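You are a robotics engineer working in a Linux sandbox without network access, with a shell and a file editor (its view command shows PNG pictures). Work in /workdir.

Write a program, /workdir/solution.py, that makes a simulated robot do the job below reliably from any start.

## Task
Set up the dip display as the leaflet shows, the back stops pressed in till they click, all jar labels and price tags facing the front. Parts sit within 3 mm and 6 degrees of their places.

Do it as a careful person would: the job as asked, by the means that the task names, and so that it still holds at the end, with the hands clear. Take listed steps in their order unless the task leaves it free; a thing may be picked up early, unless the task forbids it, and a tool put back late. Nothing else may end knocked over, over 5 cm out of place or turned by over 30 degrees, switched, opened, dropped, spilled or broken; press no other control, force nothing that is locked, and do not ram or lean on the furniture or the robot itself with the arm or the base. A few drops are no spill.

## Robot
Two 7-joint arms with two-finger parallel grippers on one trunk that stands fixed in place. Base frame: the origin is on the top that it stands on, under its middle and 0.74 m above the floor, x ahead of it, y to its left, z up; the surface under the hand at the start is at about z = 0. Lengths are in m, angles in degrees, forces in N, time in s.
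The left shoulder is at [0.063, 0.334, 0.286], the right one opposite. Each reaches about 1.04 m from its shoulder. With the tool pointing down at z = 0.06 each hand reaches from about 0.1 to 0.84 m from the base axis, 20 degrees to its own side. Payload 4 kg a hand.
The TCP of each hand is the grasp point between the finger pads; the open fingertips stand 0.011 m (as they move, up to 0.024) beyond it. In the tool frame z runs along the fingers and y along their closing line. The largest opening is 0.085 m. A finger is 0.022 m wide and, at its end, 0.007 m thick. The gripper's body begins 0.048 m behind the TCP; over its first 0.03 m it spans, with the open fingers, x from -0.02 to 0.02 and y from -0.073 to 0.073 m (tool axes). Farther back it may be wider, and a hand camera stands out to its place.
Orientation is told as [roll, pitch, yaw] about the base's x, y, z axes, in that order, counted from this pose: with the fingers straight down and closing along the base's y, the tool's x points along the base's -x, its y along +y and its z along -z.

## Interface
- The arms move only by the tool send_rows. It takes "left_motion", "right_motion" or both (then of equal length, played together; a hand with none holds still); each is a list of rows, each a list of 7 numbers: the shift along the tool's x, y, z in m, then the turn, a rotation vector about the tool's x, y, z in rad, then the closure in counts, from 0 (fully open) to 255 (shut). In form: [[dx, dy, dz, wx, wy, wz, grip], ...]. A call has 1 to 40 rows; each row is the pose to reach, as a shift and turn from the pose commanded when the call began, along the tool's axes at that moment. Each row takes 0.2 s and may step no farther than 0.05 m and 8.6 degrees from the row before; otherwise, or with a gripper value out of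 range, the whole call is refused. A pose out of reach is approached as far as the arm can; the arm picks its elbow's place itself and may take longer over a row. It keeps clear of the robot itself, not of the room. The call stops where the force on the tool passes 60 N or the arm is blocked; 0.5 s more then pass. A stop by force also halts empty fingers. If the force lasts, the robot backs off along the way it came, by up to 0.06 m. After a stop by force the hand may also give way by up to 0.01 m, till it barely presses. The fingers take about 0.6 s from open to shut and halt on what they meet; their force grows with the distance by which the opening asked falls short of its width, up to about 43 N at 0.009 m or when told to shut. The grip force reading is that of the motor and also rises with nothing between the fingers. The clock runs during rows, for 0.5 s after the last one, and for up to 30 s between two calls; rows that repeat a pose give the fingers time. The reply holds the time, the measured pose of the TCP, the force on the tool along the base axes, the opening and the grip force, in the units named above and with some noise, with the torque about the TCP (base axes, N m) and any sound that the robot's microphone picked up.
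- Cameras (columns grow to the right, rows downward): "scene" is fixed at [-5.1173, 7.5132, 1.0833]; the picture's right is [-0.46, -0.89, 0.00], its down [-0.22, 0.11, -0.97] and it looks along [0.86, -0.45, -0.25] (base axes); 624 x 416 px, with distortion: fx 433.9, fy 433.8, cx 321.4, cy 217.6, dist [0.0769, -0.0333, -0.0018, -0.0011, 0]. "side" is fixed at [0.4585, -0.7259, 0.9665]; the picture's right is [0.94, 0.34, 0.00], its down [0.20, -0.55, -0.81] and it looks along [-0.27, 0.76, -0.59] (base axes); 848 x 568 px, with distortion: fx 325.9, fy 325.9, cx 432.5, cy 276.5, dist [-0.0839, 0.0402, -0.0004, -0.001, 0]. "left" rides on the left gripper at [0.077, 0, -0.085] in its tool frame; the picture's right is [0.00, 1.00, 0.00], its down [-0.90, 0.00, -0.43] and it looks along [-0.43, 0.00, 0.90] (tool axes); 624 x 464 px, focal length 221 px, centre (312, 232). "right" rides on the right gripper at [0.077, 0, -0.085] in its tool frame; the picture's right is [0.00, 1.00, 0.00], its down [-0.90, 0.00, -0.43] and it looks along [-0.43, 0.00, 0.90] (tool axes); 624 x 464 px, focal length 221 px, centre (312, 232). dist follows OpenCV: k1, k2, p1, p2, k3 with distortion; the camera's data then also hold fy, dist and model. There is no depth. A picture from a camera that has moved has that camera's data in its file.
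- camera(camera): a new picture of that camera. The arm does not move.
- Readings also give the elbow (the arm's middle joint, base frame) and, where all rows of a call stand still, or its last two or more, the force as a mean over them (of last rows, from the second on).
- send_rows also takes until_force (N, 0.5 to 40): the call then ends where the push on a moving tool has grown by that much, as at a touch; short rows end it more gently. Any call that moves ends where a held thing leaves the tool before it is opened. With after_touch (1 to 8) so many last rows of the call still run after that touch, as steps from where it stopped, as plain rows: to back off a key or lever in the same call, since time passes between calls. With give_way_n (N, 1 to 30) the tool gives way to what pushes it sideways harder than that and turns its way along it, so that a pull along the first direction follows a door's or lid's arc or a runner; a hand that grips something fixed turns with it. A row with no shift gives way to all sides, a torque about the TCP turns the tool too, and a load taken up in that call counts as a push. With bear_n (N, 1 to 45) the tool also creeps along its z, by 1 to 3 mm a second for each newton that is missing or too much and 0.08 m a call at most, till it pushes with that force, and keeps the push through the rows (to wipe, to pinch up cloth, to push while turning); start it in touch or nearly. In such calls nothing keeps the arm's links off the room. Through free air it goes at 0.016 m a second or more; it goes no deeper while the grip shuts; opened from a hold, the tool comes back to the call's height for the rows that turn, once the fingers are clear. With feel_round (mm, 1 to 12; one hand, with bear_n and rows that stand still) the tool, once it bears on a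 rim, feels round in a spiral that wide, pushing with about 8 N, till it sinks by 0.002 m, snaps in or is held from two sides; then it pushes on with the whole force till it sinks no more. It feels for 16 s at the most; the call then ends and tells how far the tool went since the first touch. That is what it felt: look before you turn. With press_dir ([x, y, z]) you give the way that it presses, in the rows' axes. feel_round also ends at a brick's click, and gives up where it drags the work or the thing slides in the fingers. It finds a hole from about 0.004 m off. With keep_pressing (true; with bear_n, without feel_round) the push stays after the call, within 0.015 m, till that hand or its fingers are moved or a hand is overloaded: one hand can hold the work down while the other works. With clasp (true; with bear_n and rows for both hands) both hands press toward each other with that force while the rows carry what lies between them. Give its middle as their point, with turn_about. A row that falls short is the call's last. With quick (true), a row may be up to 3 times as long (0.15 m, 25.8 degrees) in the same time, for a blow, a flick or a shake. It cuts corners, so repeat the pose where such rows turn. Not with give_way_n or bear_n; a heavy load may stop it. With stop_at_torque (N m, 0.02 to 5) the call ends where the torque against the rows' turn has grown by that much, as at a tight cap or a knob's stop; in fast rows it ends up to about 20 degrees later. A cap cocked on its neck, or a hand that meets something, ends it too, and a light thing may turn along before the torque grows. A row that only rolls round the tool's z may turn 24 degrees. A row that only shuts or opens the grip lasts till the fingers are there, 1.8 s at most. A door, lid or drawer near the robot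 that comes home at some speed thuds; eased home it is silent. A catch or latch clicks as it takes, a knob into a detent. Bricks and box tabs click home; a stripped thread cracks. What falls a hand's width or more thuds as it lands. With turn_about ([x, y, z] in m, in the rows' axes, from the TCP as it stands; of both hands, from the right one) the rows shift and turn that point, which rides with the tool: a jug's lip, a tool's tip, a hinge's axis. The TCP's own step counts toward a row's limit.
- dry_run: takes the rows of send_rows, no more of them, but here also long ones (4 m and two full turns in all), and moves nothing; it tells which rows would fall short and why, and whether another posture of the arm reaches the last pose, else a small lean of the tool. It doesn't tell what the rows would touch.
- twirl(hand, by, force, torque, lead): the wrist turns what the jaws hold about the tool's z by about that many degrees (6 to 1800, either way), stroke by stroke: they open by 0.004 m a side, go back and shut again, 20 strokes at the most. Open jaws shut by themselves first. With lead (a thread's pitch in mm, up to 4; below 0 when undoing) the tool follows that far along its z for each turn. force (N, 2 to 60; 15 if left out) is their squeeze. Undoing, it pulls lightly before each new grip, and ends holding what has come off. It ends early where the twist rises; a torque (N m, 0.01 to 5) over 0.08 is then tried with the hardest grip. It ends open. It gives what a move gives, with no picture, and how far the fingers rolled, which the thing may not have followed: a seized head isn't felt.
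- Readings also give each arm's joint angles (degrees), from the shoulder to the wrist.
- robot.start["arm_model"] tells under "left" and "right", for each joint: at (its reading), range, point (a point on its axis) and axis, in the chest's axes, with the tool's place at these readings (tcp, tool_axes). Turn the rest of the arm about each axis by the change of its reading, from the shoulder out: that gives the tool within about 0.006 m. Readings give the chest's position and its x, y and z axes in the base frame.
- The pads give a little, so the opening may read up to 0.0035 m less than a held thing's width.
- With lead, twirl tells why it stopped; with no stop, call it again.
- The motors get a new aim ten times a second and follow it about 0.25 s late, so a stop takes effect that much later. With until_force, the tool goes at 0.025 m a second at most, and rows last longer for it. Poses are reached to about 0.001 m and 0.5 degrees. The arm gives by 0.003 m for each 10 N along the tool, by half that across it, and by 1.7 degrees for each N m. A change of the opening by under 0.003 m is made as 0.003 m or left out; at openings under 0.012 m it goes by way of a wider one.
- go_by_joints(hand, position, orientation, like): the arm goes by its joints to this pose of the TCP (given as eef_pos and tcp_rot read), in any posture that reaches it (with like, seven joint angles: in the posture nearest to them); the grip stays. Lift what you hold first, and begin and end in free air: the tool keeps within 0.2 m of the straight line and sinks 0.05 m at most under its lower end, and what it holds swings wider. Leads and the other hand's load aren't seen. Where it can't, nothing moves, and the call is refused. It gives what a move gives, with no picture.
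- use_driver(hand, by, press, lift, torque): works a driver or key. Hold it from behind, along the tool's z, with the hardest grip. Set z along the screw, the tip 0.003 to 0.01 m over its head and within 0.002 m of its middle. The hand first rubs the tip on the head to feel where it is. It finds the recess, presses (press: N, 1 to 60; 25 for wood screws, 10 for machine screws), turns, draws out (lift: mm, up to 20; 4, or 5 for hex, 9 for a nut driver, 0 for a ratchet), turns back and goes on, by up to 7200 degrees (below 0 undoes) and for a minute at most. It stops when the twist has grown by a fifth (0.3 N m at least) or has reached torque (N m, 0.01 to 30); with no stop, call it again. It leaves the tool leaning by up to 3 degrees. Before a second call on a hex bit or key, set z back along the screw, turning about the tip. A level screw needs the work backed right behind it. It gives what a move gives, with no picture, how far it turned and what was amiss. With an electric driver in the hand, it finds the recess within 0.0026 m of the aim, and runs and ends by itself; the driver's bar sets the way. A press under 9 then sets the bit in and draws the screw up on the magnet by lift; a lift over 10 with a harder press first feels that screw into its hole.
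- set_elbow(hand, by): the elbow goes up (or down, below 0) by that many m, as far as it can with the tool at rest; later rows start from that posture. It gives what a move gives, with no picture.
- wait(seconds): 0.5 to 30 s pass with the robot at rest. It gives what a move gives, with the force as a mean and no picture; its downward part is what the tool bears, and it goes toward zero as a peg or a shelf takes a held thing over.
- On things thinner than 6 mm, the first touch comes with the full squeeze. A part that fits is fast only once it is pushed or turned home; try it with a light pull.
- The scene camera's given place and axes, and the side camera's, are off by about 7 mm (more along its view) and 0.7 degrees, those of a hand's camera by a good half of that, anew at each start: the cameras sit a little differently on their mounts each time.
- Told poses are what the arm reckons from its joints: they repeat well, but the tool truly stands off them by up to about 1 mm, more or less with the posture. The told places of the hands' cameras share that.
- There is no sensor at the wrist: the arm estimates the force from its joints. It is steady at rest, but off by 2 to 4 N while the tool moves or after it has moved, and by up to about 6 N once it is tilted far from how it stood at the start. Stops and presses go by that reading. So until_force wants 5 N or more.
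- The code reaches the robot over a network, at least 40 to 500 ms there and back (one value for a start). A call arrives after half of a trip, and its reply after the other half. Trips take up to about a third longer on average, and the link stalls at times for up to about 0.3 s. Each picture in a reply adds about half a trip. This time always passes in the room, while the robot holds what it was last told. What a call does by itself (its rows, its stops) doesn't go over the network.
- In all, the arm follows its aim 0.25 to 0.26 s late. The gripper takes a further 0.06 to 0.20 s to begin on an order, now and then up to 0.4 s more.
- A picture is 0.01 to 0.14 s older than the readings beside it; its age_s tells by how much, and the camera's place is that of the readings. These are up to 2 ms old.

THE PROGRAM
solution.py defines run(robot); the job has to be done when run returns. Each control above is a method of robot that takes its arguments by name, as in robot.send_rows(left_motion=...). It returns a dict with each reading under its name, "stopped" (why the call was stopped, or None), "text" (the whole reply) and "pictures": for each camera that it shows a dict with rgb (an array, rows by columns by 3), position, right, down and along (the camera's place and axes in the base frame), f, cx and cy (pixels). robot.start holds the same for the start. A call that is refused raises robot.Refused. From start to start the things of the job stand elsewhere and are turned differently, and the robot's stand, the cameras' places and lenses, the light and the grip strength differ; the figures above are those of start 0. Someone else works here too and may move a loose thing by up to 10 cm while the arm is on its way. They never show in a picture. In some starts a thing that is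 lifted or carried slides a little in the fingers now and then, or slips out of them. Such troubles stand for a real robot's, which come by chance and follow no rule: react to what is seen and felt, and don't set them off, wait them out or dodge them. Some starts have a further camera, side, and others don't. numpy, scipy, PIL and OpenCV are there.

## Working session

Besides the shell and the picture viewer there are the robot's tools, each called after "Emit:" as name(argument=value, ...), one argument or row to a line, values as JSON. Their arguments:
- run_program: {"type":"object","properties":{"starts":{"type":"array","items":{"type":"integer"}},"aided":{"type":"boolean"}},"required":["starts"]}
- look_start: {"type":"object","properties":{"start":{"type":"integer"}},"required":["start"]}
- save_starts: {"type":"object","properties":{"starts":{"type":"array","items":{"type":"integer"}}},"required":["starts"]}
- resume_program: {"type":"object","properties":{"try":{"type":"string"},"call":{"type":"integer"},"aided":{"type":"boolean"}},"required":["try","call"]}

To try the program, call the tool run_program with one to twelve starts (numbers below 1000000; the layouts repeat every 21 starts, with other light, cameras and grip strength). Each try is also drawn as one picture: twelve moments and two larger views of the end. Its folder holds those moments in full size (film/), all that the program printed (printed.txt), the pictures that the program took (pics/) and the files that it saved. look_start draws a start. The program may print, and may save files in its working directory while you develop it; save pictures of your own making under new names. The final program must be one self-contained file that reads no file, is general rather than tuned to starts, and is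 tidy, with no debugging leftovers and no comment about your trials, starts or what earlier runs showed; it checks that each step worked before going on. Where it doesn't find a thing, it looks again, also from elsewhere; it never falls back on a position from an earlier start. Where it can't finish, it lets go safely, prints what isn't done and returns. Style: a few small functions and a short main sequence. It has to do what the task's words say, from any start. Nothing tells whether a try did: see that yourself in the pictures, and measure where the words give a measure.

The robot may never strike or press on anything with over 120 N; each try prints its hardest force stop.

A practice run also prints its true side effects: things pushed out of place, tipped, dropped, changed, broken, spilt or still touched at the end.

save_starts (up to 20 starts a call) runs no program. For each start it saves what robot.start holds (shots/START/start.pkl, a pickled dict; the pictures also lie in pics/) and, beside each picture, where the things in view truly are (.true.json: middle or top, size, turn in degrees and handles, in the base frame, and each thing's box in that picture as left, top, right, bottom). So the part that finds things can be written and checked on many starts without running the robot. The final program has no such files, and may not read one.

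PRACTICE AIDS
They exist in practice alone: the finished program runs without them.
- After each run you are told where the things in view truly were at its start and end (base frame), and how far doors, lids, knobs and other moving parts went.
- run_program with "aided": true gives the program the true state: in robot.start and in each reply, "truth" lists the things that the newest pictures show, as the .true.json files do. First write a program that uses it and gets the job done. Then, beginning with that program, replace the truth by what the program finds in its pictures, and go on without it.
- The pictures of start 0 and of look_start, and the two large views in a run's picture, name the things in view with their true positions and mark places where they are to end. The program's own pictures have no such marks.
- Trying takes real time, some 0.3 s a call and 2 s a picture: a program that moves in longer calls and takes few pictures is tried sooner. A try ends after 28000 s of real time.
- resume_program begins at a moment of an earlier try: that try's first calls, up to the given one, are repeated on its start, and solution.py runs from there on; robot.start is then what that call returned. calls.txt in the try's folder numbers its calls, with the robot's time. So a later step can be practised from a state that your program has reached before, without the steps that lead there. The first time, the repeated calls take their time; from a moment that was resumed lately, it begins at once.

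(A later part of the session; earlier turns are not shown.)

```bash
cd /workdir && cat src/f_work.py
```

```text
# ---------------------------------------------------------------- handling parts

SUNK = dict(divider=0.012, stop=0.012, fence=0.014, tag=0.01, flag=0.014)  # below the rim of the slot
LOOSE = ('jar', 'flag')  # no slot holds these tight


def align(room, view, body):
    """Fit a body, or its holder with all that sits tight in that, to a close view; how it moved."""
    main, *members = room.group(body)
    firm, before = [main] + [b for b in members if b.kind not in LOOSE], main.pose
    shift, turn = (2, 2, 0.5), (0, 0, 0 if body.kind == 'jar' and body.upright else 2)
    if held := any(arm.held is body for arm in room.arms):
        shift, turn = 3, 5
    if main.kind in SEATS:
        turn = 0.12, 0.12, 0.7
        displace(firm, pose(before[:3, 3] * [1, 1, 0], Z * yaw_of(before)) @ inv(before))
    share, count = fit([view], firm, room.others(firm), spreads(shift, turn), (7, 4, 2, 2), pose(main.middle))
    displace(set(members) - set(firm), main.pose @ inv(before))
    if not held and main.kind != 'base' and count > 20 and share < 0.3:
        raise Lost(main, 'is not where it was')
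    return main.pose @ inv(before)


def measure(room, view, part):
    """Where a view shows a part near its believed pose: a copy of it there. The flag can only lean in its slot."""
    seen, axes = part.at(part.pose), part.pose if part.kind == 'flag' else pose(part.middle)
    spread = dict(jar=((3, 3, 0), 0), flag=(0.3, (0.5, 3, 1))).get(part.kind, ((1, 1, 4), (2, 2, 0.5)))
    share, count = fit([view], [seen], room.others([part]), spreads(*spread), (9, 6, 3, 2), axes)
    if count > 20 and max(share, match([view], [part], room.others([part]))[0]) < 0.35:
        raise Lost(part, 'is not where it should be')
    return seen


def face(room, jar, most):
    """Find how a jar is turned, with so many looks at where an end of its label is likely to be; whether that did it."""
    cameras, things = [], Scene(room.others([jar]))
    while (odds := read_label(jar))[5:-4].sum() > 0.001:
        if len(cameras) == most:
            return False
        ends = (np.roll(odds, 180 - LABEL) + np.roll(odds, 180 + LABEL)).reshape(-1, 5).sum(1)

        def dislike(camera):
            weight = legibility(camera[:3, 3], jar, things, np.s_[::3, 2::5])[2].mean(0)
            return (5 * any(apart(camera, c)[0] < 0.05 for c in cameras)
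                    - 12 * ends @ (weight / (weight + jar.label[3, 2::5] + 0.3)))

        view = room.peek(jar.pose[:3, 3] + Z * 0.03, 0.24, dislike)
        cameras.append(view.pose)
        room.review(view, jar)
    return True


def touch_down(room, arm):
    """Fingertips that are just above the top on which a part lies go on till they touch it, to get all of a thin edge."""
    lower = shifted(arm.pose, -Z * 0.0045)
    tops = Scene([b for b in room.things if b.kind in ('table', *SEATS)])
    if tops.clearance(bare_hand(round(arm.gap / MM)), lower, MM) < 0:
        arm.probe(lower, 6)


def pick(room, arm, part, grasp):
    """Take a part and lift it clear of its seat."""
    room.go(arm, backed(part.pose @ grasp.pose), opening(grasp.width))
    view = room.look(arm)
    room.review(view)
    align(room, view, part)
    if part.holder:
        measure(room, view, part)
    tool = part.pose @ grasp.pose
    arm.move(backed(tool, 0.025))
    if arm.probe(tool, 10) < 0.003:
        arm.settle(tool)
        if not part.upright:
            touch_down(room, arm)
        arm.fingers(0)
    if abs(arm.gap - grasp.width) > 0.004:
        arm.fingers(opening(grasp.width))
        arm.move(backed(tool))
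        if not part.holder and not room.other(arm).held:
            room.forget(part)
        raise Trouble(f'the fingers missed the {part}')
    along_pads = twist(inv(tool) @ arm.pose) * [1, 0, 1, 0, 1, part.kind == 'jar']
    arm.held, arm.grasp, arm.width = part, inv(part.pose) @ tool @ untwist(along_pads), grasp.width
    part.holder = None
    if room.other(arm).held:
        let_go(room.other(arm), 0.11)
    arm.move(shifted(tool, Z * 0.025), 0.007)


def hover(room, arm, end):
    """The tool pose above a seat from which the held part can be moved about, even if it has slid."""
    things, part = Scene(room.others([arm.held])), Scene([arm.held.at(pose())])
    rise = next((h for h in np.arange(0.015, 0.09, 0.005) if things.clearance(part, shifted(end, Z * h)) > 0.006), 0.09)
    tool = end @ arm.grasp
    return shifted(tool, Z * (rise + SLIDE[arm.held.kind]) - 0.012 * tool[:3, 2] * [1, 1, 0])


def over(arm, tool):
    """A tool pose moved to the height at which the hand is."""
    return shifted(tool, Z * (arm.pose[2, 3] - tool[2, 3]))


def insert(arm, tool, short):
    """Lower the held part into a slot, to end this much short of its floor, and feel round if it ends higher.

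    A part that sinks no farther then has slid in the fingers and is in all the same."""
    arm.probe(shifted(tool, -Z * (0 if short > MM else 0.012)), 12)
    for reach in (5, 10):
        if arm.pose[2, 3] - tool[2, 3] < max(0.0015, SUNK[arm.held.kind] / 2 - short) or arm.feel(reach):
            return
        arm.nudge(Z * 0.003)
        arm.settle(over(arm, tool))
        arm.probe(tool, 12)
    if arm.pose[2, 3] - tool[2, 3] > SLIDE[arm.held.kind] + 0.003:
        arm.move(shifted(arm.pose, Z * 0.02))
        raise Trouble(f'the {arm.held} does not go in')


def stand(arm, tool):
    """Set the held part on a top, again and again till it is on its spot, for no slot guides it."""
    aim = tool
    for _ in range(4):
        arm.probe(shifted(aim, -Z * 0.012), 10)
        off = (arm.pose - tool)[:3, 3]
        if off[2] > SLIDE[arm.held.kind] + 0.004:
            raise Trouble(f'something is in the way of the {arm.held}')
        if np.hypot(*off[:2]) < 0.0006 or arm.held.kind != 'jar':
            break
        aim = over(arm, tool)
        arm.move(shifted(aim, Z * 0.003))


def let_go(arm, back=BACK):
    arm.held = None
    arm.fingers(opening(arm.width))
    arm.move(backed(arm.pose, back), 0.015)


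def put(room, arm, seat):
    """Set the held part into a seat, or on the table, and let it go."""
    part, holder = arm.held, room.holder_at(seat)
    room.go(arm, hover(room, arm, ways_in(room, arm, seat)[0]))
    if holder:
        seat = align(room, room.look(arm), holder) @ seat
    for end in ways_in(room, arm, seat):
        tool = end @ arm.grasp
        if arm.can_follow([over(arm, tool), shifted(tool, Z * 0.005), tool]):
            break
    else:
        raise Trouble(f'the hand cannot lower the {part}')
    arm.settle(over(arm, tool))
    arm.clicked = False
    if holder and part.kind in SUNK:
        insert(arm, tool, apart(end, seat)[0])
    else:
        stand(arm, tool)
    if part.kind == 'flag':
        arm.settle(over(arm, tool))
    part.pose, part.holder = seat, holder
    let_go(arm)


def set_aside(room, arm):
    """Leave the held part on the bare table, however it hangs in the fingers."""
    part, scene, load = arm.held, room.scene(arm.held, room.one('table')), arm.load(None)
    tools = [shifted(arm.pose, spot + Z * 0.12 - part.middle) for spot in room.free_spots(part)]
    tool = min(tools, key=lambda t: arm.strain(t) - 100 * scene.clearance(load, shifted(t, -Z * 0.1)), default=arm.pose)
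    with contextlib.suppress(Trouble):
        room.go(arm, tool)
        arm.probe(shifted(arm.pose, -Z * part.middle[2]), 8)
    let_go(arm)
    room.forget(part)


def free_hands(room):
    for arm in room.arms:
        if arm.held:
            set_aside(room, arm)


def push(arm, free, most):
    """From a touch, bear down harder and harder, till there is a click or this force; then ease off."""
    sunk = np.zeros(3)
    while not arm.clicked and np.linalg.norm(arm.force) < most and sunk[2] > -0.06:
        force = arm.force - free
        step = np.r_[force[:2] * 0.0002, -0.005 if force[2] < 30 else -0.002]
        sunk += step
        if arm.nudge(step)['stopped']:
            return
    arm.nudge(-sunk)


def reach_top(room, part):
    """Bring shut fingertips over a part; the arm, and the tool pose in the part's frame at which they touch it."""
    failed = []
    while True:
        arm, touch = best_press(room, part, failed)
        with contextlib.suppress(Trouble):
            room.go(arm, shifted(part.pose @ touch, Z * 0.03), 0)
            return arm, touch
        failed.append(touch)


def press(room, part):
    """Press a part home with the shut fingertips: a stop till it clicks, others till their top is at its height."""
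    arm, touch = reach_top(room, part)
    align(room, room.look(arm), part)
    tool = part.pose @ touch
    arm.settle(shifted(tool, Z * 0.015))
    free, arm.clicked = arm.force, False
    arm.probe(shifted(tool, -Z * 0.012), 10)
    proud = arm.pose[2, 3] - tool[2, 3]
    if part.kind == 'stop' and abs(proud) < 0.006:
        push(arm, free, 53)
    elif proud > 0.002:
        push(arm, free, 20)
    proud = arm.pose[2, 3] - tool[2, 3]
    arm.nudge(Z * 0.002)
    arm.move(shifted(tool, Z * 0.03))
    if proud < -0.006 and not arm.clicked:
        raise Lost(part, 'is not in its slot')
    if not arm.clicked if part.kind == 'stop' else proud > 0.003:
        raise Lost(part, 'does not go home')


def inspect(room, view, part, most):
    """Check in a view that a part sits where it was set; a loose one, within this much."""
    seen = measure(room, view, part)
    off = np.linalg.norm(seen.middle - part.middle)
    if part.kind in LOOSE and off > most:
        part.pose, part.seat = seen.pose, None
        raise Trouble(f'the {part} is {off / MM:.0f} mm out of place')


def check_label(room, jar):
    """Check that a jar's label faces the way that it was meant to."""
    before = jar.pose
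    jar.label = np.zeros_like(jar.label)
    jar.label[4] = -(((np.arange(360) + 180) % 360 - 180) / 6) ** 2 / 2
    face(room, jar, 2)
    turn = apart(before, jar.pose)[1]
    if turn > 2.5:
        raise Trouble(f'the label of the {jar} is turned by {turn:.0f} degrees')
    jar.pose = before


# ---------------------------------------------------------------- the job

def plan(room, seat, goal):
    """The next move that brings a spare part of the right kind toward a seat. A fallen one is taken first."""
    room.place_backdrop()
    spares = sorted((b for b in room.things if str(b) == str(seat) and not b.seat), key=lambda b: apart(b.pose, goal)[0])
    astray = [b for b in spares if not b.upright or not b.holder and b.pose[2, 3] > 0.01 or apart(b.pose, goal)[0] < 0.02]
    for parts in [astray[:1]] + ([[b] for b in spares] if seat.kind == 'jar' else [spares]):
        moves = [next_move(room, part, goal if readable(room, part) else pose(room.free_spots(part)[0])) for part in parts]
        if any(move.part for move in moves):
            return min(moves, key=lambda move: move.cost)
    room.banned.clear()
    raise Trouble(f'no hand can bring the {seat} to its place')


def readable(room, part):
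    """False for a standing jar whose label can't be made out where it is."""
    return part.kind != 'jar' or not part.upright or bool(part.holder) or face(room, part, 8)


def carry(room, move):
    """Pick a part, and put it down or hold it out. If that fails, it goes back to its holder and the grip is banned."""
    _, part, arm, grasp, place, before = move
    if before:
        carry(room, before)
    origin, holder = part.pose, part.holder
    try:
        pick(room, arm, part, grasp)
        if place[2, 3] > 0.15:
            room.go(arm, place @ arm.grasp)
        else:
            put(room, arm, place)
    except Lost:
        raise
    except Trouble:
        room.banned |= {(arm, g) for g in grasps(part.kind) if g.width == grasp.width and apart(g.pose, grasp.pose)[1] < 12}
        if arm.held and holder:
            put(room, arm, origin)
        raise


def fill(room, seat):
    """Move a part to a seat on the base and make sure that it sits there, or move it to a stand on the way."""
    goal = room.one('base').pose @ seat.pose
    move = plan(room, seat, goal)
    part = move.part
    carry(room, move)
    if move.seat is not goal:
        if not part.holder:
            room.forget(part)
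        return
    if part.kind == 'jar':
        view = room.look(move.arm)
        align(room, view, part)
        inspect(room, view, part, 0.002)
        check_label(room, part)
    elif part.kind in TOPS and not (part.kind == 'stop' and move.arm.clicked):
        press(room, part)
    part.seat = seat
    room.banned.clear()


def check(room):
    """Look at the display from above: all that was set must still be in its place."""
    base = room.one('base')
    view = room.peek(base.middle, 0.3, from_above(base.middle))
    align(room, view, base)
    for part in room.group(base)[1:]:
        if part.kind != 'stop':
            inspect(room, view, part, 0.0026)


def empty(room, seats):
    return [seat for seat in seats if not any(b.seat is seat for b in room.things)]


def complete(room, steps):
    """Fill the seats of these steps in their order, the one nearest to a shoulder first, and mend any mishap."""
    mishaps, base = collections.Counter(), room.one('base').pose

    def rank(seat):
        return mishaps[seat] // 2 + min(np.hypot(*((base @ seat.pose)[:3, 3] - arm.shoulder)[:2]) for arm in room.arms)

    for _ in range(40):
        seat = next((min(seats, key=rank) for step in steps if (seats := empty(room, step))), None)
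        try:
            free_hands(room)
            room.refind()
            if not seat:
                return check(room)
            fill(room, seat)
        except (Trouble, room.robot.Refused) as why:
            print('Mishap:', why)
            mishaps[seat] += 1
            if isinstance(why, Lost):
                room.forget(why.part)
            if mishaps[seat] > 9:
                break
    raise Trouble('too many mishaps')


def run(robot):
    room = Room(robot)
    try:
        room.survey()
        for count in range(1, len(STEPS) + 1):
            complete(room, STEPS[:count])
    except (Trouble, robot.Refused) as why:
        print(f'Stopped: {why}. Not done:', ', '.join(map(str, empty(room, SEATS['base']))))
    with contextlib.suppress(Trouble, robot.Refused):
        free_hands(room)
        room.go(room.arms[0], room.arms[0].rest, WIDEST)
```

```bash
cd /workdir && cat src/a_geom.py src/b_arm.py
```

```text
import collections
import contextlib
import functools
import itertools

import cv2
import numpy as np
from scipy.ndimage import maximum_filter
from scipy.optimize import least_squares, minimize
from scipy.spatial import ConvexHull
from scipy.spatial.transform import Rotation

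MM = 0.001
X, Y, Z = np.eye(3)
inv = np.linalg.inv


class Trouble(Exception):
    """A step did not work."""


class Lost(Trouble):
    """A part is not where it was believed to be."""

    def __init__(self, part, how):
        super().__init__(f'the {part} {how}')
        self.part = part


# ---------------------------------------------------------------- poses

def pose(place=(0, 0, 0), turn=(0, 0, 0)):
    """4 x 4 pose from a place and a rotation matrix, or a rotation vector in degrees."""
    out = np.eye(4)
    out[:3, :3] = turn if np.ndim(turn) == 2 else cv2.Rodrigues(np.radians(np.array(turn, float)))[0]
    out[:3, 3] = place
    return out


def apply(a, points):
    return np.asarray(points) @ a[:3, :3].T + a[:3, 3]


def shifted(a, by):
    return pose(a[:3, 3] + by, a[:3, :3])


def twist(a):
    """Shift and rotation vector (rad) of a pose."""
    return np.r_[a[:3, 3], cv2.Rodrigues(a[:3, :3].copy())[0].ravel()]


def untwist(six):
    return pose(six[:3], np.degrees(six[3:]))


def at_mm(x, y, z, yaw=0):
    return pose(np.array([x, y, z]) * MM, Z * yaw)


def apart(a, b):
    """Distance and angle (degrees) between two poses."""
    six = twist(inv(a) @ b)
    return np.linalg.norm(six[:3]), np.degrees(np.linalg.norm(six[3:]))


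def unit(v):
    return v / np.linalg.norm(v, axis=-1, keepdims=True)


def heading(degrees):
    return np.array([np.cos(np.radians(degrees)), np.sin(np.radians(degrees)), 0])


def angle(a, b):
    return np.degrees(np.arccos(max(-1, min(1, a @ b / np.sqrt((a @ a) * (b @ b))))))


def frame(place, z, y):
    """The pose with this z axis and its y axis as near to `y` as can be."""
    z = unit(z)
    x = unit(np.cross(y, z))
    return pose(place, np.stack([x, np.cross(z, x), z], 1))


def yaw_of(a):
    return np.degrees(np.arctan2(a[1, 0], a[0, 0]))


# ---------------------------------------------------------------- shapes (mm; x to the back, z up)

TINTS = dict(table=(186, 178, 166), grey=(150, 157, 164), hole=(25, 25, 25), wood=(182, 138, 84),
             white=(222, 218, 212), black=(48, 46, 46), blue=(160, 180, 192), rail=(190, 50, 42), groove=(70, 10, 8),
             red=(205, 58, 48), yellow=(222, 176, 70), green=(72, 150, 84), label=(215, 200, 175))
FILLINGS = dict(red=(110, 30, 22), yellow=(165, 115, 55), green=(60, 72, 28))
LANES = dict(red=68, yellow=0, green=-68)


class Solid:
    """A convex piece: its planes and points along its edges. One without a tint only blocks the view."""

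    def __init__(self, corners, tint=None, spacing=4):
        corners = np.array(corners, float) * MM
        self.crisp = isinstance(tint, str) and tint != 'table'
        hull = ConvexHull(corners)
        _, first, face = np.unique(hull.equations.round(6) + 0.0, axis=0, return_index=True, return_inverse=True)
        self.planes = hull.equations[first]
        self.tint = np.array(TINTS.get(tint, tint) if tint else [np.nan] * 3, float)
        self.corners = corners[hull.vertices]
        points, along, faces = [], [], []
        for i, k in itertools.product(range(len(face)), range(3)):
            if face[i] < face[hull.neighbors[i, k]]:
                a, b = corners[np.delete(hull.simplices[i], k)]
                n = max(2, round(np.linalg.norm(b - a) / MM / spacing))
                points += [a + (b - a) * (j + 0.5) / n for j in range(n)]
                along += [unit(b - a)] * n
                faces += [(face[i], face[hull.neighbors[i, k]])] * n
        self.points, self.along, self.faces = np.array(points), np.array(along), np.array(faces)


def span(size):
    return (-size, size) if np.isscalar(size) else size


def box(x, y, z, tint=None, spacing=4):
    """A box over three ranges; a single number stands for plus and minus that."""
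    return Solid(list(itertools.product(span(x), span(y), span(z))), tint, spacing)


def slab(outline, half, tint):
    """An outline in x and z, as thick as 2 * half along y."""
    return Solid([(x, y, z) for x, z in outline for y in (-half, half)], tint)


def turned(profile, tint=None, sides=24, spacing=4):
    """A round solid from (radius, z) pairs."""
    return Solid([heading(360 * k / sides) * r + Z * z for r, z in profile for k in range(sides)], tint, spacing)


def slot(x, y, top, dx, dy, tint='hole'):
    return box((x - dx, x + dx), (y - dy, y + dy), (top - 0.5, top + 0.02), tint, 3)


@functools.cache
def shape(kind, colour=None):
    if kind == 'divider':
        outline = [(s * x, z) for s in (-1, 1) for x, z in ((80, 12), (80, 38), (76, 48), (66, 52))]
        return [slab(outline, 2, 'white')] + [box((x - 10, x + 10), 2, (0, 12), 'white') for x in (-55, 55)]
    if kind == 'stop':
        return [box((-16, -13), 21.8, (12, 62), 'black', 3), box((-13, 15.5), 14, (12, 17), 'black', 3),
                slab([(-13, 17), (14, 17), (2, 56), (-13, 56)], 6, 'black'), box(8, 5, (0, 12), 'black', 3)]
    if kind == 'fence':
        return [box(2, 104, (0, 34), 'blue')]
    if kind == 'tag':
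        return [box(4.5, 28, (0, 42), colour, 3), box((-4.6, -4.5), 24.5, (14, 36), 'white', 3)]
    if kind == 'flag':
        return [box(2, 40, (105, 155), 'yellow'), box(2.3, 6, (0, 105), 'white')]
    if kind == 'jar':
        return [turned([(23, 60), (23, 74)], colour),
                turned([(25, 0), (27, 3), (27, 50), (21, 60)], FILLINGS[colour])]
    if kind == 'base':
        return ([box(96, 120, (0, 20), 'grey', 6), box((-125, -96), 120, (0, 15), 'rail', 6),
                 slot(-87, 0, 20, 2.2, 104.2), slot(80, 0, 20, 2.6, 6.1)]
                + [slot(x, y, 20, 10.2, 2.2) for x in (-55, 55) for y in (-102, -34, 34, 102)]
                + [slot(47, y, 20, 8.2, 5.2) for y in (-68, 0, 68)]
                + [slot(-114, y, 15, 4.9, 28.4, 'groove') for y in (-68, 0, 68)]
                + [box(12, y, (0, 5)) for y in ((120, 142), (-142, -120))])
    if kind == 'rack':
        return ([box(115, 90, (0, 20), 'wood', 6), slot(0, 72, 20, 104.4, 2.3)]
                + [slot(x, y, 20, 10.7, 2.3) for x in (-55, 55) for y in (-72, -36, 0, 36)])
    if kind == 'board':
        return ([box(56, 130, (0, 18), 'wood', 6)]
                + [slot(x, y, 18, *half) for x, half in ((-35, (5.1, 28.8)), (30, (8.7, 5.7))) for y in (85, 10, -65)])
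    if kind == 'table':
        return [box((-380, 460), 645, (-30, 0), 'table', 500)]
    if kind == 'backdrop':
        leaflet = [(200, 0), (460, 0), (460, 290), (335, 290)]
        return [box((245, 460), 900, (0, 135), 'table', 500), box((450, 500), 900, (0, 900), 'table', 500),
                Solid([(x, y, z) for x, z in leaflet for y in (-260, 260)], 'table', 500)]
    if kind == 'unknown':
        return [box(900, 1200, (0, 165), None, 900)]
    if kind == 'jar height':
        return [box(900, 1200, (0, 74), None, 900)]
    if kind == 'trunk':
        mast = [(x + a, b, z) for x, z in ((0, 0), (-170, 800)) for a in (-40, 30) for b in (-25, 25)]
        return [turned([(58, 0), (58, 50)], None, 12, 20), Solid(mast, None, 20)]
    if kind == 'column':
        return [turned([(radius, low), (radius, 55)], None, 36, 60) for radius, low in ((58, -286), (62, -60))]
    if kind == 'link':
        return [turned([(50, -40), (50, 420)], None, 8, 30)]
    raise KeyError(kind)


def knuckle(gap):
    """Place (y, z in mm) of the joint behind a finger pad at this opening."""
    y = gap / MM / 2 + 7.5
    return y, np.sqrt(57.5 ** 2 - (y - 13.2) ** 2) - 77.3


def tip(gap):
    """How far the fingertips stand beyond the TCP."""
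    return (knuckle(gap)[1] + 44.5) * MM


@functools.cache
def gripper(gap_mm):
    """The gripper's solids in the tool frame, the two pads first."""
    y, z = knuckle(gap_mm * MM)
    swing = np.arctan2(37, 44) - np.arctan2(y - 13.2, z + 77.3) - np.arctan2(6.1, 31.5)
    crank = 30.6 + 32.1 * np.cos(swing), 32.1 * np.sin(swing) - 83.3

    def link(side, *joints):
        return Solid([(s * half, side * (a + r * np.cos(t)), b + r * np.sin(t)) for (a, b), r, half in joints
                      for s in (-1, 1) for t in np.arange(8) * np.pi / 4])

    def block(side, half, ys, zs):
        return box(half, sorted(side * (y + v) for v in ys), [z + v for v in zs])

    solids = [block(s, 11, (-7.5, -1), (7, 44.5)) for s in (-1, 1)]
    for s in (-1, 1):
        solids += [block(s, 7.5, (-1, 5.5), (0, 38.5)),
                   link(s, ((y, z), 6, 13.5), ((y + 18, z - 6.5), 6, 13.5)),
                   link(s, ((y + 18, z - 6.5), 6, 13.5), (crank, 7, 13.5)),
                   link(s, ((y, z), 6, 14.5), ((13.2, -77.3), 7, 19.5)),
                   link(s, (crank, 7, 13.5), ((30.6, -83.3), 9, 13.5))]
    palm = [(a * x, b * v, w) for x, v, w in ((12, 20, -48), (30, 42, -80), (38, 42, -105), (38, 42, -142))
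            for a in (-1, 1) for b in (-1, 1)]
    return solids + [Solid(palm, spacing=8), box((-54, -30), 20, (-128, -84), spacing=8),
                     box((30, 80), 42, (-185, -135), spacing=10), turned([(46, -310), (42, -142)], None, 8, 15),
                     Solid([(x, v, w) for x, w in ((40, -130), (40, -110), (62, -90), (88, -79), (99, -102), (80, -122))
                            for v in (-22, 22)], spacing=8)]


class Body:
    """A thing in the room: its solids, where it is believed to be, and the holder that it stands in."""

    def __init__(self, kind, where, colour=None, solids=None):
        self.kind, self.pose, self.colour = kind, where, colour
        self.solids = solids or shape(kind, colour)
        self.holder = self.seat = None
        self.label = np.zeros((5, 360))

    def __str__(self):
        return f'{self.colour} {self.kind}' if self.colour else self.kind

    def at(self, where):
        return Body(self.kind, where, self.colour, self.solids)

    def plain(self):
        """A copy of it without its white label or pole."""
        return Body(self.kind, self.pose, self.colour, self.solids[:1] if self.kind in ('tag', 'flag') else self.solids)

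    def moved(self, shift, turn=(0, 0, 0)):
        """A copy of it, shifted and turned about its middle."""
        return self.at(pose(self.middle + shift, turn) @ shifted(self.pose, -self.middle))

    @property
    def upright(self):
        return self.pose[2, 2] > 0.99

    @property
    def size(self):
        return np.ptp(np.vstack([solid.corners for solid in self.solids]), axis=0)

    @property
    def middle(self):
        corners = np.vstack([solid.corners for solid in self.solids])
        return apply(self.pose, (corners.min(0) + corners.max(0)) / 2)

    def rests(self):
        """The ways in which it can stand or lie on a level top, about the origin; upright first."""
        turns = (Z * 0, Y * 90, X * 180) + (() if self.kind == 'jar' else (-Y * 90, X * 90, -X * 90))
        scenes = [Scene([self.at(pose(turn=turn))]) for turn in turns]
        return [pose(-(s.low.min(0) + s.high.max(0) * [1, 1, 0]) * [0.5, 0.5, 1], turn) for s, turn in zip(scenes, turns)]


# The leaflet's steps: the parts as they are to sit on the base.
STEPS = [[Body('divider', at_mm(0, y, 8)) for y in (-102, -34, 34, 102)],
         [Body('stop', at_mm(47, y, 8)) for y in LANES.values()],
         [Body('fence', at_mm(-87, 0, 6))],
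         [Body('jar', at_mm(1.5, y, 20), colour) for colour, y in LANES.items()],
         [Body('jar', at_mm(-55.5, y, 20), colour) for colour, y in LANES.items()],
         [Body('tag', at_mm(-114, y, 5), colour) for colour, y in LANES.items()],
         [Body('flag', at_mm(80, 0, 6))]]
SEATS = dict(base=sum(STEPS, []),
             rack=[Body('divider', at_mm(0, y, 8)) for y in (-72, -36, 0, 36)] + [Body('fence', at_mm(0, 72, 6, 90))],
             board=[Body('stop', at_mm(30, y, 6)) for y in (85, 10, -65)] + [Body('flag', at_mm(30, -115, 5, 90))]
             + [Body('tag', at_mm(-35, y, 5), colour) for colour, y in zip(LANES, (85, 10, -65))])


class Scene:
    """The solids of some bodies in the base frame, for clearances and lines of sight."""

    def __init__(self, bodies):
        self.solids = [s for b in bodies for s in b.solids]
        poses = [b.pose for b in bodies for _ in b.solids]
        self.planes = [s.planes @ inv(p) for s, p in zip(self.solids, poses)]
        corners = [apply(p, s.corners) for s, p in zip(self.solids, poses)]
        self.low, self.high = np.array([c.min(0) for c in corners]), np.array([c.max(0) for c in corners])
        self.owners = [b for b in bodies for _ in b.solids]
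        self.skin = np.vstack(corners + [apply(p, s.points) for s, p in zip(self.solids, poses)])

    def distance(self, points, most):
        """The least distance of the points from any solid, capped at `most`."""
        near = ((self.low < points.max(0) + most) & (self.high > points.min(0) - most)).all(1)
        for i in np.flatnonzero(near):
            close = points[((points > self.low[i] - most) & (points < self.high[i] + most)).all(1)]
            if len(close):
                most = min(most, (close @ self.planes[i][:, :3].T + self.planes[i][:, 3]).max(1).min())
            if most < -0.004:
                break
        return most

    def clearance(self, moving, where, most=0.02):
        """The gap between these solids and those of another scene at a pose, capped at `most`."""
        skin = apply(where, moving.skin)
        most = self.distance(skin, most)
        near = self.skin[((self.skin > skin.min(0) - most) & (self.skin < skin.max(0) + most)).all(1)]
        return moving.distance(apply(inv(where), near), most) if len(near) and most > -0.004 else most

    def cast(self, eye, rays, skip=None):
        """For unit rays: distance to the first solid met, its index and its shaded tint."""
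        depth, hit, tints = np.full(len(rays), np.inf), np.full(len(rays), -1), np.full((len(rays), 3), np.nan)
        middle, radius = (self.low + self.high) / 2 - eye, np.linalg.norm(self.high - self.low, axis=1) / 2
        within = (rays @ middle.T) ** 2 >= (middle ** 2).sum(1) - radius ** 2
        if skip is not None:
            within[np.arange(len(rays)), skip] = False
        for i in np.flatnonzero(within.any(0)):
            rows, planes = np.flatnonzero(within[:, i]), self.planes[i]
            slope = rays[rows] @ planes[:, :3].T + 1e-12
            t = -(planes[:, :3] @ eye + planes[:, 3]) / slope
            entry = np.where(slope < 0, t, -np.inf)
            first = entry.max(1)
            met = (first < np.where(slope > 0, t, np.inf).min(1)) & (first > 0.01) & (first < depth[rows])
            rows = rows[met]
            depth[rows], hit[rows] = first[met], i
            tints[rows] = shaded(self.solids[i].tint, planes[entry.argmax(1)[met], :3])
        return depth, hit, tints


def shaded(tint, normals):
    """The light comes from above: faces that look up are the brightest."""
    return tint * (0.72 + 0.28 * normals[..., 2:3])


# ---------------------------------------------------------------- arms

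DOWN = np.diag([1., -1, -1])
LENS = frame([0.077, 0, -0.085], np.array([-0.4307, 0, 0.9025]), np.array([-0.9025, 0, -0.4307]))
WIDEST = 0.085
SLIDE = dict(divider=0.03, fence=0.017, stop=0.028, jar=0.013, tag=0.012, flag=0.035)  # till a part leaves the pads


def opening(width):
    """How wide the fingers open round a part."""
    return width + (0.005 if width > 0.055 else 0.010 if width > 0.005 else 0.012)


@functools.cache
def bare_hand(gap_mm):
    return Scene([Body('hand', pose(), solids=gripper(gap_mm))])


def line(start, goal, step=0.04):
    """Poses along the straight way to a goal, as far apart as rows may be."""
    far, turn = apart(start, goal)
    n = int(np.ceil(max(far / step, turn / 8) - 1e-6))
    return [start @ untwist(twist(inv(start) @ goal) * k / n) for k in range(1, n + 1)]


class Arm:
    """One arm: its readings, what it can reach, and its moves."""

    def __init__(self, robot, name):
        model = robot.start['arm_model'][name]
        points = np.vstack([model['point'], model['tcp']]) + robot.start['chest position']
        self.robot, self.name, self.sense = robot, name, np.sign(model['axis'][0][2])
        self.shoulder = np.r_[points[0, :2], points[1, 2]]
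        self.upper, self.fore, self.length = (np.linalg.norm(points[i] - points[i + 2]) for i in (1, 3, 5))
        self.rest = self.unchart([110 * np.sign(self.shoulder[1]), 0.36, 0.34, 0, 0, 0])
        self.mount, self.gain = np.eye(4), np.ones(3, np.float32)
        self.closure, self.clicked = 0, False
        self.held = self.grasp = self.width = None
        self.read(robot.start)

    def read(self, reply):
        turn = Rotation.from_euler('xyz', reply[f'{self.name}_tcp_rot'], degrees=True).as_matrix()
        self.pose = pose(reply[f'{self.name}_eef_pos'], turn @ np.diag([-1., 1, -1]))
        self.gap, self.joints = reply[f'{self.name}_finger_gap'], reply[f'{self.name}_joint angles']
        self.force, self.elbow = np.array(reply[f'{self.name}_ft_force']), np.array(reply[f'{self.name}_elbow'])
        self.clicked = self.clicked or any(sound in reply['text'] for sound in ('snap', 'click'))
        if self.held:
            self.held.pose = self.pose @ inv(self.grasp)
            if self.gap < 0.4 * self.width or 'left the tool' in reply['text']:
                part, self.held = self.held, None
                self.fingers(opening(self.width))
                raise Lost(part, 'has slipped out of the fingers')
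        return reply

    @property
    def idle(self):
        return apart(self.pose, self.rest)[0] < 0.02

    def wrist(self, tools):
        return tools[..., :3, 3] - self.length * tools[..., :3, 2]

    def bodies(self):
        """The hand and the two long links, as they stand now."""
        links = [Body('link', frame(a, b - a, np.cross(b - a, [0.1, 0.2, 1])))
                 for a, b in ((self.shoulder, self.elbow), (self.elbow, self.wrist(self.pose)))]
        return [Body('hand', self.pose, solids=gripper(round(self.gap / MM)))] + links

    def load(self, gap):
        """The hand at its opening and another, with what it holds and as far down as that may slide; tool frame."""
        bodies = [Body('hand', pose(), solids=gripper(round(g / MM))) for g in {self.gap, gap} - {None}]
        if self.held:
            bodies += [self.held.at(inv(self.pose) @ shifted(self.held.pose, -Z * by)) for by in (0, SLIDE[self.held.kind])]
        return Scene(bodies)

    def chart(self, tool):
        """A tool pose as the wrist's bearing and distance, the TCP's height, and the tool's lean and spin."""
        out = self.wrist(tool) - self.shoulder
        bearing = np.degrees(np.arctan2(out[1], out[0]))
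        local = pose(turn=-Z * bearing) @ tool
        lean = np.cross(-Z, local[:3, 2])
        lean *= angle(-Z, local[:3, 2]) / max(np.linalg.norm(lean), 1e-9)
        return np.array([bearing, np.hypot(*out[:2]), tool[2, 3], *lean[:2], yaw_of(pose(turn=-lean) @ local)])

    def unchart(self, chart):
        bearing, radius, height, lean_x, lean_y, spin = chart
        tool = pose(turn=Z * bearing) @ pose(turn=[lean_x, lean_y, 0]) @ pose(turn=Z * spin) @ pose(turn=DOWN)
        tool[:3, 3] = self.shoulder + heading(bearing) * radius + self.length * tool[:3, 2]
        tool[2, 3] = height
        return tool

    def posture(self, tools):
        """Joint angles for one tool pose or many, with the elbow up; nan where it is too near or too far."""
        out = self.wrist(tools) - self.shoulder
        far = np.linalg.norm(out, axis=-1)
        far = np.where((far > 0.25) & (far < 0.72), far, np.nan)
        bend = np.arccos((far ** 2 - self.upper ** 2 - self.fore ** 2) / (2 * self.upper * self.fore))
        lift = np.arccos((far ** 2 + self.upper ** 2 - self.fore ** 2) / (2 * self.upper * far))
        bearing, tilt = np.arctan2(out[..., 1], out[..., 0]), np.arccos(out[..., 2] / far) - lift
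        forearm = Rotation.from_euler('zy', -np.stack([bearing, np.nan_to_num(tilt + bend)], -1)).as_matrix()
        hand = forearm @ tools[..., :3, :3]
        roll, spin = np.arctan2(hand[..., 1, 2], hand[..., 0, 2]), np.arctan2(-hand[..., 2, 1], hand[..., 2, 0])
        flex = np.arccos(hand[..., 2, 2].clip(-1, 1))
        return np.degrees([self.sense * bearing, tilt, 0 * far, bend, -self.sense * roll, flex, -self.sense * spin])

    def elbow_for(self, tool):
        bearing, tilt = self.posture(tool)[:2]
        cos, sin, _ = heading(tilt)
        return self.shoulder + self.upper * (sin * heading(self.sense * bearing) + cos * Z)

    def strain(self, tools):
        """How awkward tool poses are: about 0 if easy, inf if out of reach."""
        joints = self.posture(tools)
        bend, roll, flex, spin = np.abs(joints[3:])
        yaw = np.degrees(np.arctan2(tools[..., 1, 0] + tools[..., 0, 1], tools[..., 0, 0] - tools[..., 1, 1]))
        wound = np.abs((yaw - self.sense * joints[0] + 180) % 360 - 180)
        over = np.array([(bend - 125) / 18.7, (42 - bend) / 20, (flex - 95) / 17, (30 - flex) / 30, (roll - 60) / 60,
                         (spin - 125) / 42, (wound - 125) / 42]).clip(0)
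        return np.where(over.max(0) <= 1, (over ** 2).sum(0) + (80 - bend).clip(0) / 100, np.inf)

    def links_clear(self, tool, scene):
        """Whether the elbow and the forearm keep off the scene."""
        elbow = self.elbow_for(tool)
        return np.isnan(elbow).any() or scene.distance(np.linspace(elbow, self.wrist(tool), 8), 0.07) > 0.06

    def rows(self, path):
        """Rows along a path; their turns go on past half a turn."""
        rows, turn = [], np.zeros(3)
        for six in (twist(inv(self.pose) @ p) for p in path):
            turns = six[3:], six[3:] - 2 * np.pi * unit(six[3:] + 1e-12)
            turn = min(turns, key=lambda t: np.linalg.norm(t - turn))
            rows.append([*six[:3].tolist(), *turn.tolist(), self.closure])
        return rows

    def can_follow(self, path):
        reply = self.robot.dry_run(**{f'{self.name}_motion': self.rows(path)})
        return 'fall short' not in reply['text']

    def send(self, path, **options):
        return self.read(self.robot.send_rows(**{f'{self.name}_motion': self.rows(path)}, **options))

    def move(self, goal, step=0.04):
        self.follow(line(self.pose, goal, step))

    def attempt(self, path, slack=0.008, **options):
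        """Follow a path as far as the arm can; whether it got through. It doesn't keep pushing on what held it back."""
        reply = self.send(path, **options)
        far, turn = apart(self.pose, path[-1])
        if not reply['stopped'] and 'out of reach' not in reply['text'] and slack < far < 0.02 and self.force @ self.force > 4 ** 2:
            self.nudge((self.pose - path[-1])[:3, 3])
        return not reply['stopped'] and far <= slack and turn <= 3

    def follow(self, path):
        for first in range(0, len(path), 20):
            if not self.attempt(path[first:first + 20]):
                raise Trouble(f'the {self.name} hand did not get through')

    def settle(self, goal):
        """Move to a goal and take out what the arm falls short."""
        for _ in range(3):
            self.move(goal)
            far, turn = apart(self.pose, goal)
            if far < 0.00025 and turn < 0.2:
                break

    def nudge(self, by):
        """Shift the commanded pose, which differs from the measured one while the tool bears on something."""
        return self.send(line(self.pose, shifted(self.pose, by)) or [self.pose])

    def probe(self, goal, force):
        """Go slowly toward a goal till the tool meets this force; how far short it ended."""
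        self.attempt(line(self.pose, goal, max(0.005, apart(self.pose, goal)[0] / 39)) or [goal], 0.002, until_force=force)
        return apart(self.pose, goal)[0]

    def feel(self, reach):
        """Bear down lightly and feel round for a slot, this many mm wide; whether the held part is in one."""
        reply = self.send([self.pose] * 3, bear_n=9, feel_round=reach, press_dir=(-self.pose[2, :3]).tolist())
        return 'it sank' in (reply['stopped'] or '')

    def fingers(self, gap):
        closure = self.closure if gap is None else int(np.clip(round(255 * (1 - gap / WIDEST)), 0, 255))
        if closure != self.closure:
            self.closure = closure
            self.send([self.pose] * 2)

    def raise_elbow(self):
        """Plans count on the elbow being up, and rows let it wander."""
        sag = self.elbow_for(self.pose)[2] - self.elbow[2]
        if sag > 0.015:
            self.read(self.robot.set_elbow(hand=self.name, by=float(sag)))

    def arc(self, start, goal, bulge):
        """Poses from start to goal round the shoulder, turning the way that the last joint allows."""
        a, b = self.chart(start), self.chart(goal)
        wound = self.sense * (self.joints[6] + self.joints[4] * np.cos(np.radians(self.joints[5])))
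        a[5] += 360 * round((wound - a[5]) / 360)

        def poses(n):
            return [self.unchart(a + (b - a) * t + np.eye(6)[1] * bulge * 4 * t * (1 - t))
                    for t in np.linspace(0, 1, n + 1)]

        longest = max(max(apart(p, q) / np.array([0.035, 7])) for p, q in itertools.pairwise(poses(8)))
        return poses(int(8 * longest) + 1)

    def raised(self, tool, height, slant, load, things):
        """A tool pose lifted to a height and drawn away from a near shoulder by a share of that, if things leave room."""
        away = (tool[:3, 3] - np.abs(self.shoulder) * [1, np.sign(tool[1, 3]), 1]) * [1, 1, 0]
        above = shifted(tool, Z * max(0, height - tool[2, 3]))
        aside = shifted(above, slant * unit(away) * (above - tool)[2, 3])
        if not slant or np.linalg.norm(away) > 0.25:
            return above
        least = things.clearance(load, tool, 0.004) - MM
        return aside if all(things.clearance(load, p, 0.004) > least for p in line(tool, aside, 0.015)) else above

    def travel(self, goal, gap, things, guard, robot):
        """Rise, set the fingers, cross at the least height that clears things, guard and robot, and come down."""
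        self.raise_elbow()
        if apart(self.pose, goal)[0] < 0.012 and apart(self.pose, goal)[1] < 5:
            self.move(goal)
            return self.fingers(gap)
        load, things, below, robot = self.load(gap), Scene(things), Scene(things + [guard]), Scene(robot)
        near = min(robot.clearance(load, p, 0.01) for p in (self.pose, goal)) - 0.002
        for bulge, slant in ((0, 0), (0, 0.2), (0, 0.5), (-0.07, 0), (0.07, 0), (0.07, 0.5), (0, 1), (0.07, 1)):
            for height in min(self.pose[2, 3], goal[2, 3]) + np.r_[0:0.2:0.02, 0.2:0.31:0.05]:
                start, end = (self.raised(p, height, slant, load, things) for p in (self.pose, goal))
                path = self.arc(start, end, bulge)
                if all(below.clearance(load, p) > 0.015 and robot.clearance(load, p, 0.01) > near
                       and self.links_clear(p, below) for p in path):
                    if self.can_follow(path[::len(path) // 30 + 1] + [end, goal]):
                        self.move(start)
                        self.fingers(gap)
                        self.follow(path[1:])
                        return self.descend(goal)
                    break
        return self.swing(goal, gap, load, things)

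    def swing(self, goal, gap, load, things):
        """Change the arm's posture high above the table, then come down to the goal."""
        high = 0.36 if self.held else 0.3
        starts = [self.raised(self.pose, high - less, slant, load, things) for less in (0.06, 0.1) for slant in (0, 0.2, 0.5, 1)]
        self.attempt(line(self.pose, next((p for p in starts if self.can_follow([p])), starts[0])) or [self.pose])
        self.fingers(gap)
        ends = (self.raised(goal, height, slant, load, things) for slant in (0.2, 0.5, 0) for height in (high, 0.25, 0.2))
        for end in (p for p in ends if np.isfinite(self.posture(p)).all()):
            turn = Rotation.from_matrix(end[:3, :3] @ np.diag([-1., 1, -1])).as_euler('xyz', degrees=True)
            with contextlib.suppress(self.robot.Refused):
                self.read(self.robot.go_by_joints(hand=self.name, position=end[:3, 3].tolist(),
                                                  orientation=turn.tolist(), like=self.posture(end).tolist()))
                return self.descend(goal)
        raise Trouble(f'the {self.name} hand finds no way')

    def descend(self, goal):
        """Come down to a goal; slowly among the things, or with a part in hand, which may hang lower than it did."""
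        if not self.held and self.pose[2, 3] > max(0.131, goal[2, 3] + MM):
            share = min(1, (self.pose[2, 3] - 0.13) / (self.pose - goal)[2, 3])
            self.move(shifted(goal, (1 - share) * (self.pose - goal)[:3, 3]))
        if self.pose[2, 3] > goal[2, 3] + 0.002 and self.probe(goal, 12) > 0.008 and not self.held:
            raise Trouble(f'something is in the way of the {self.name} hand')
```

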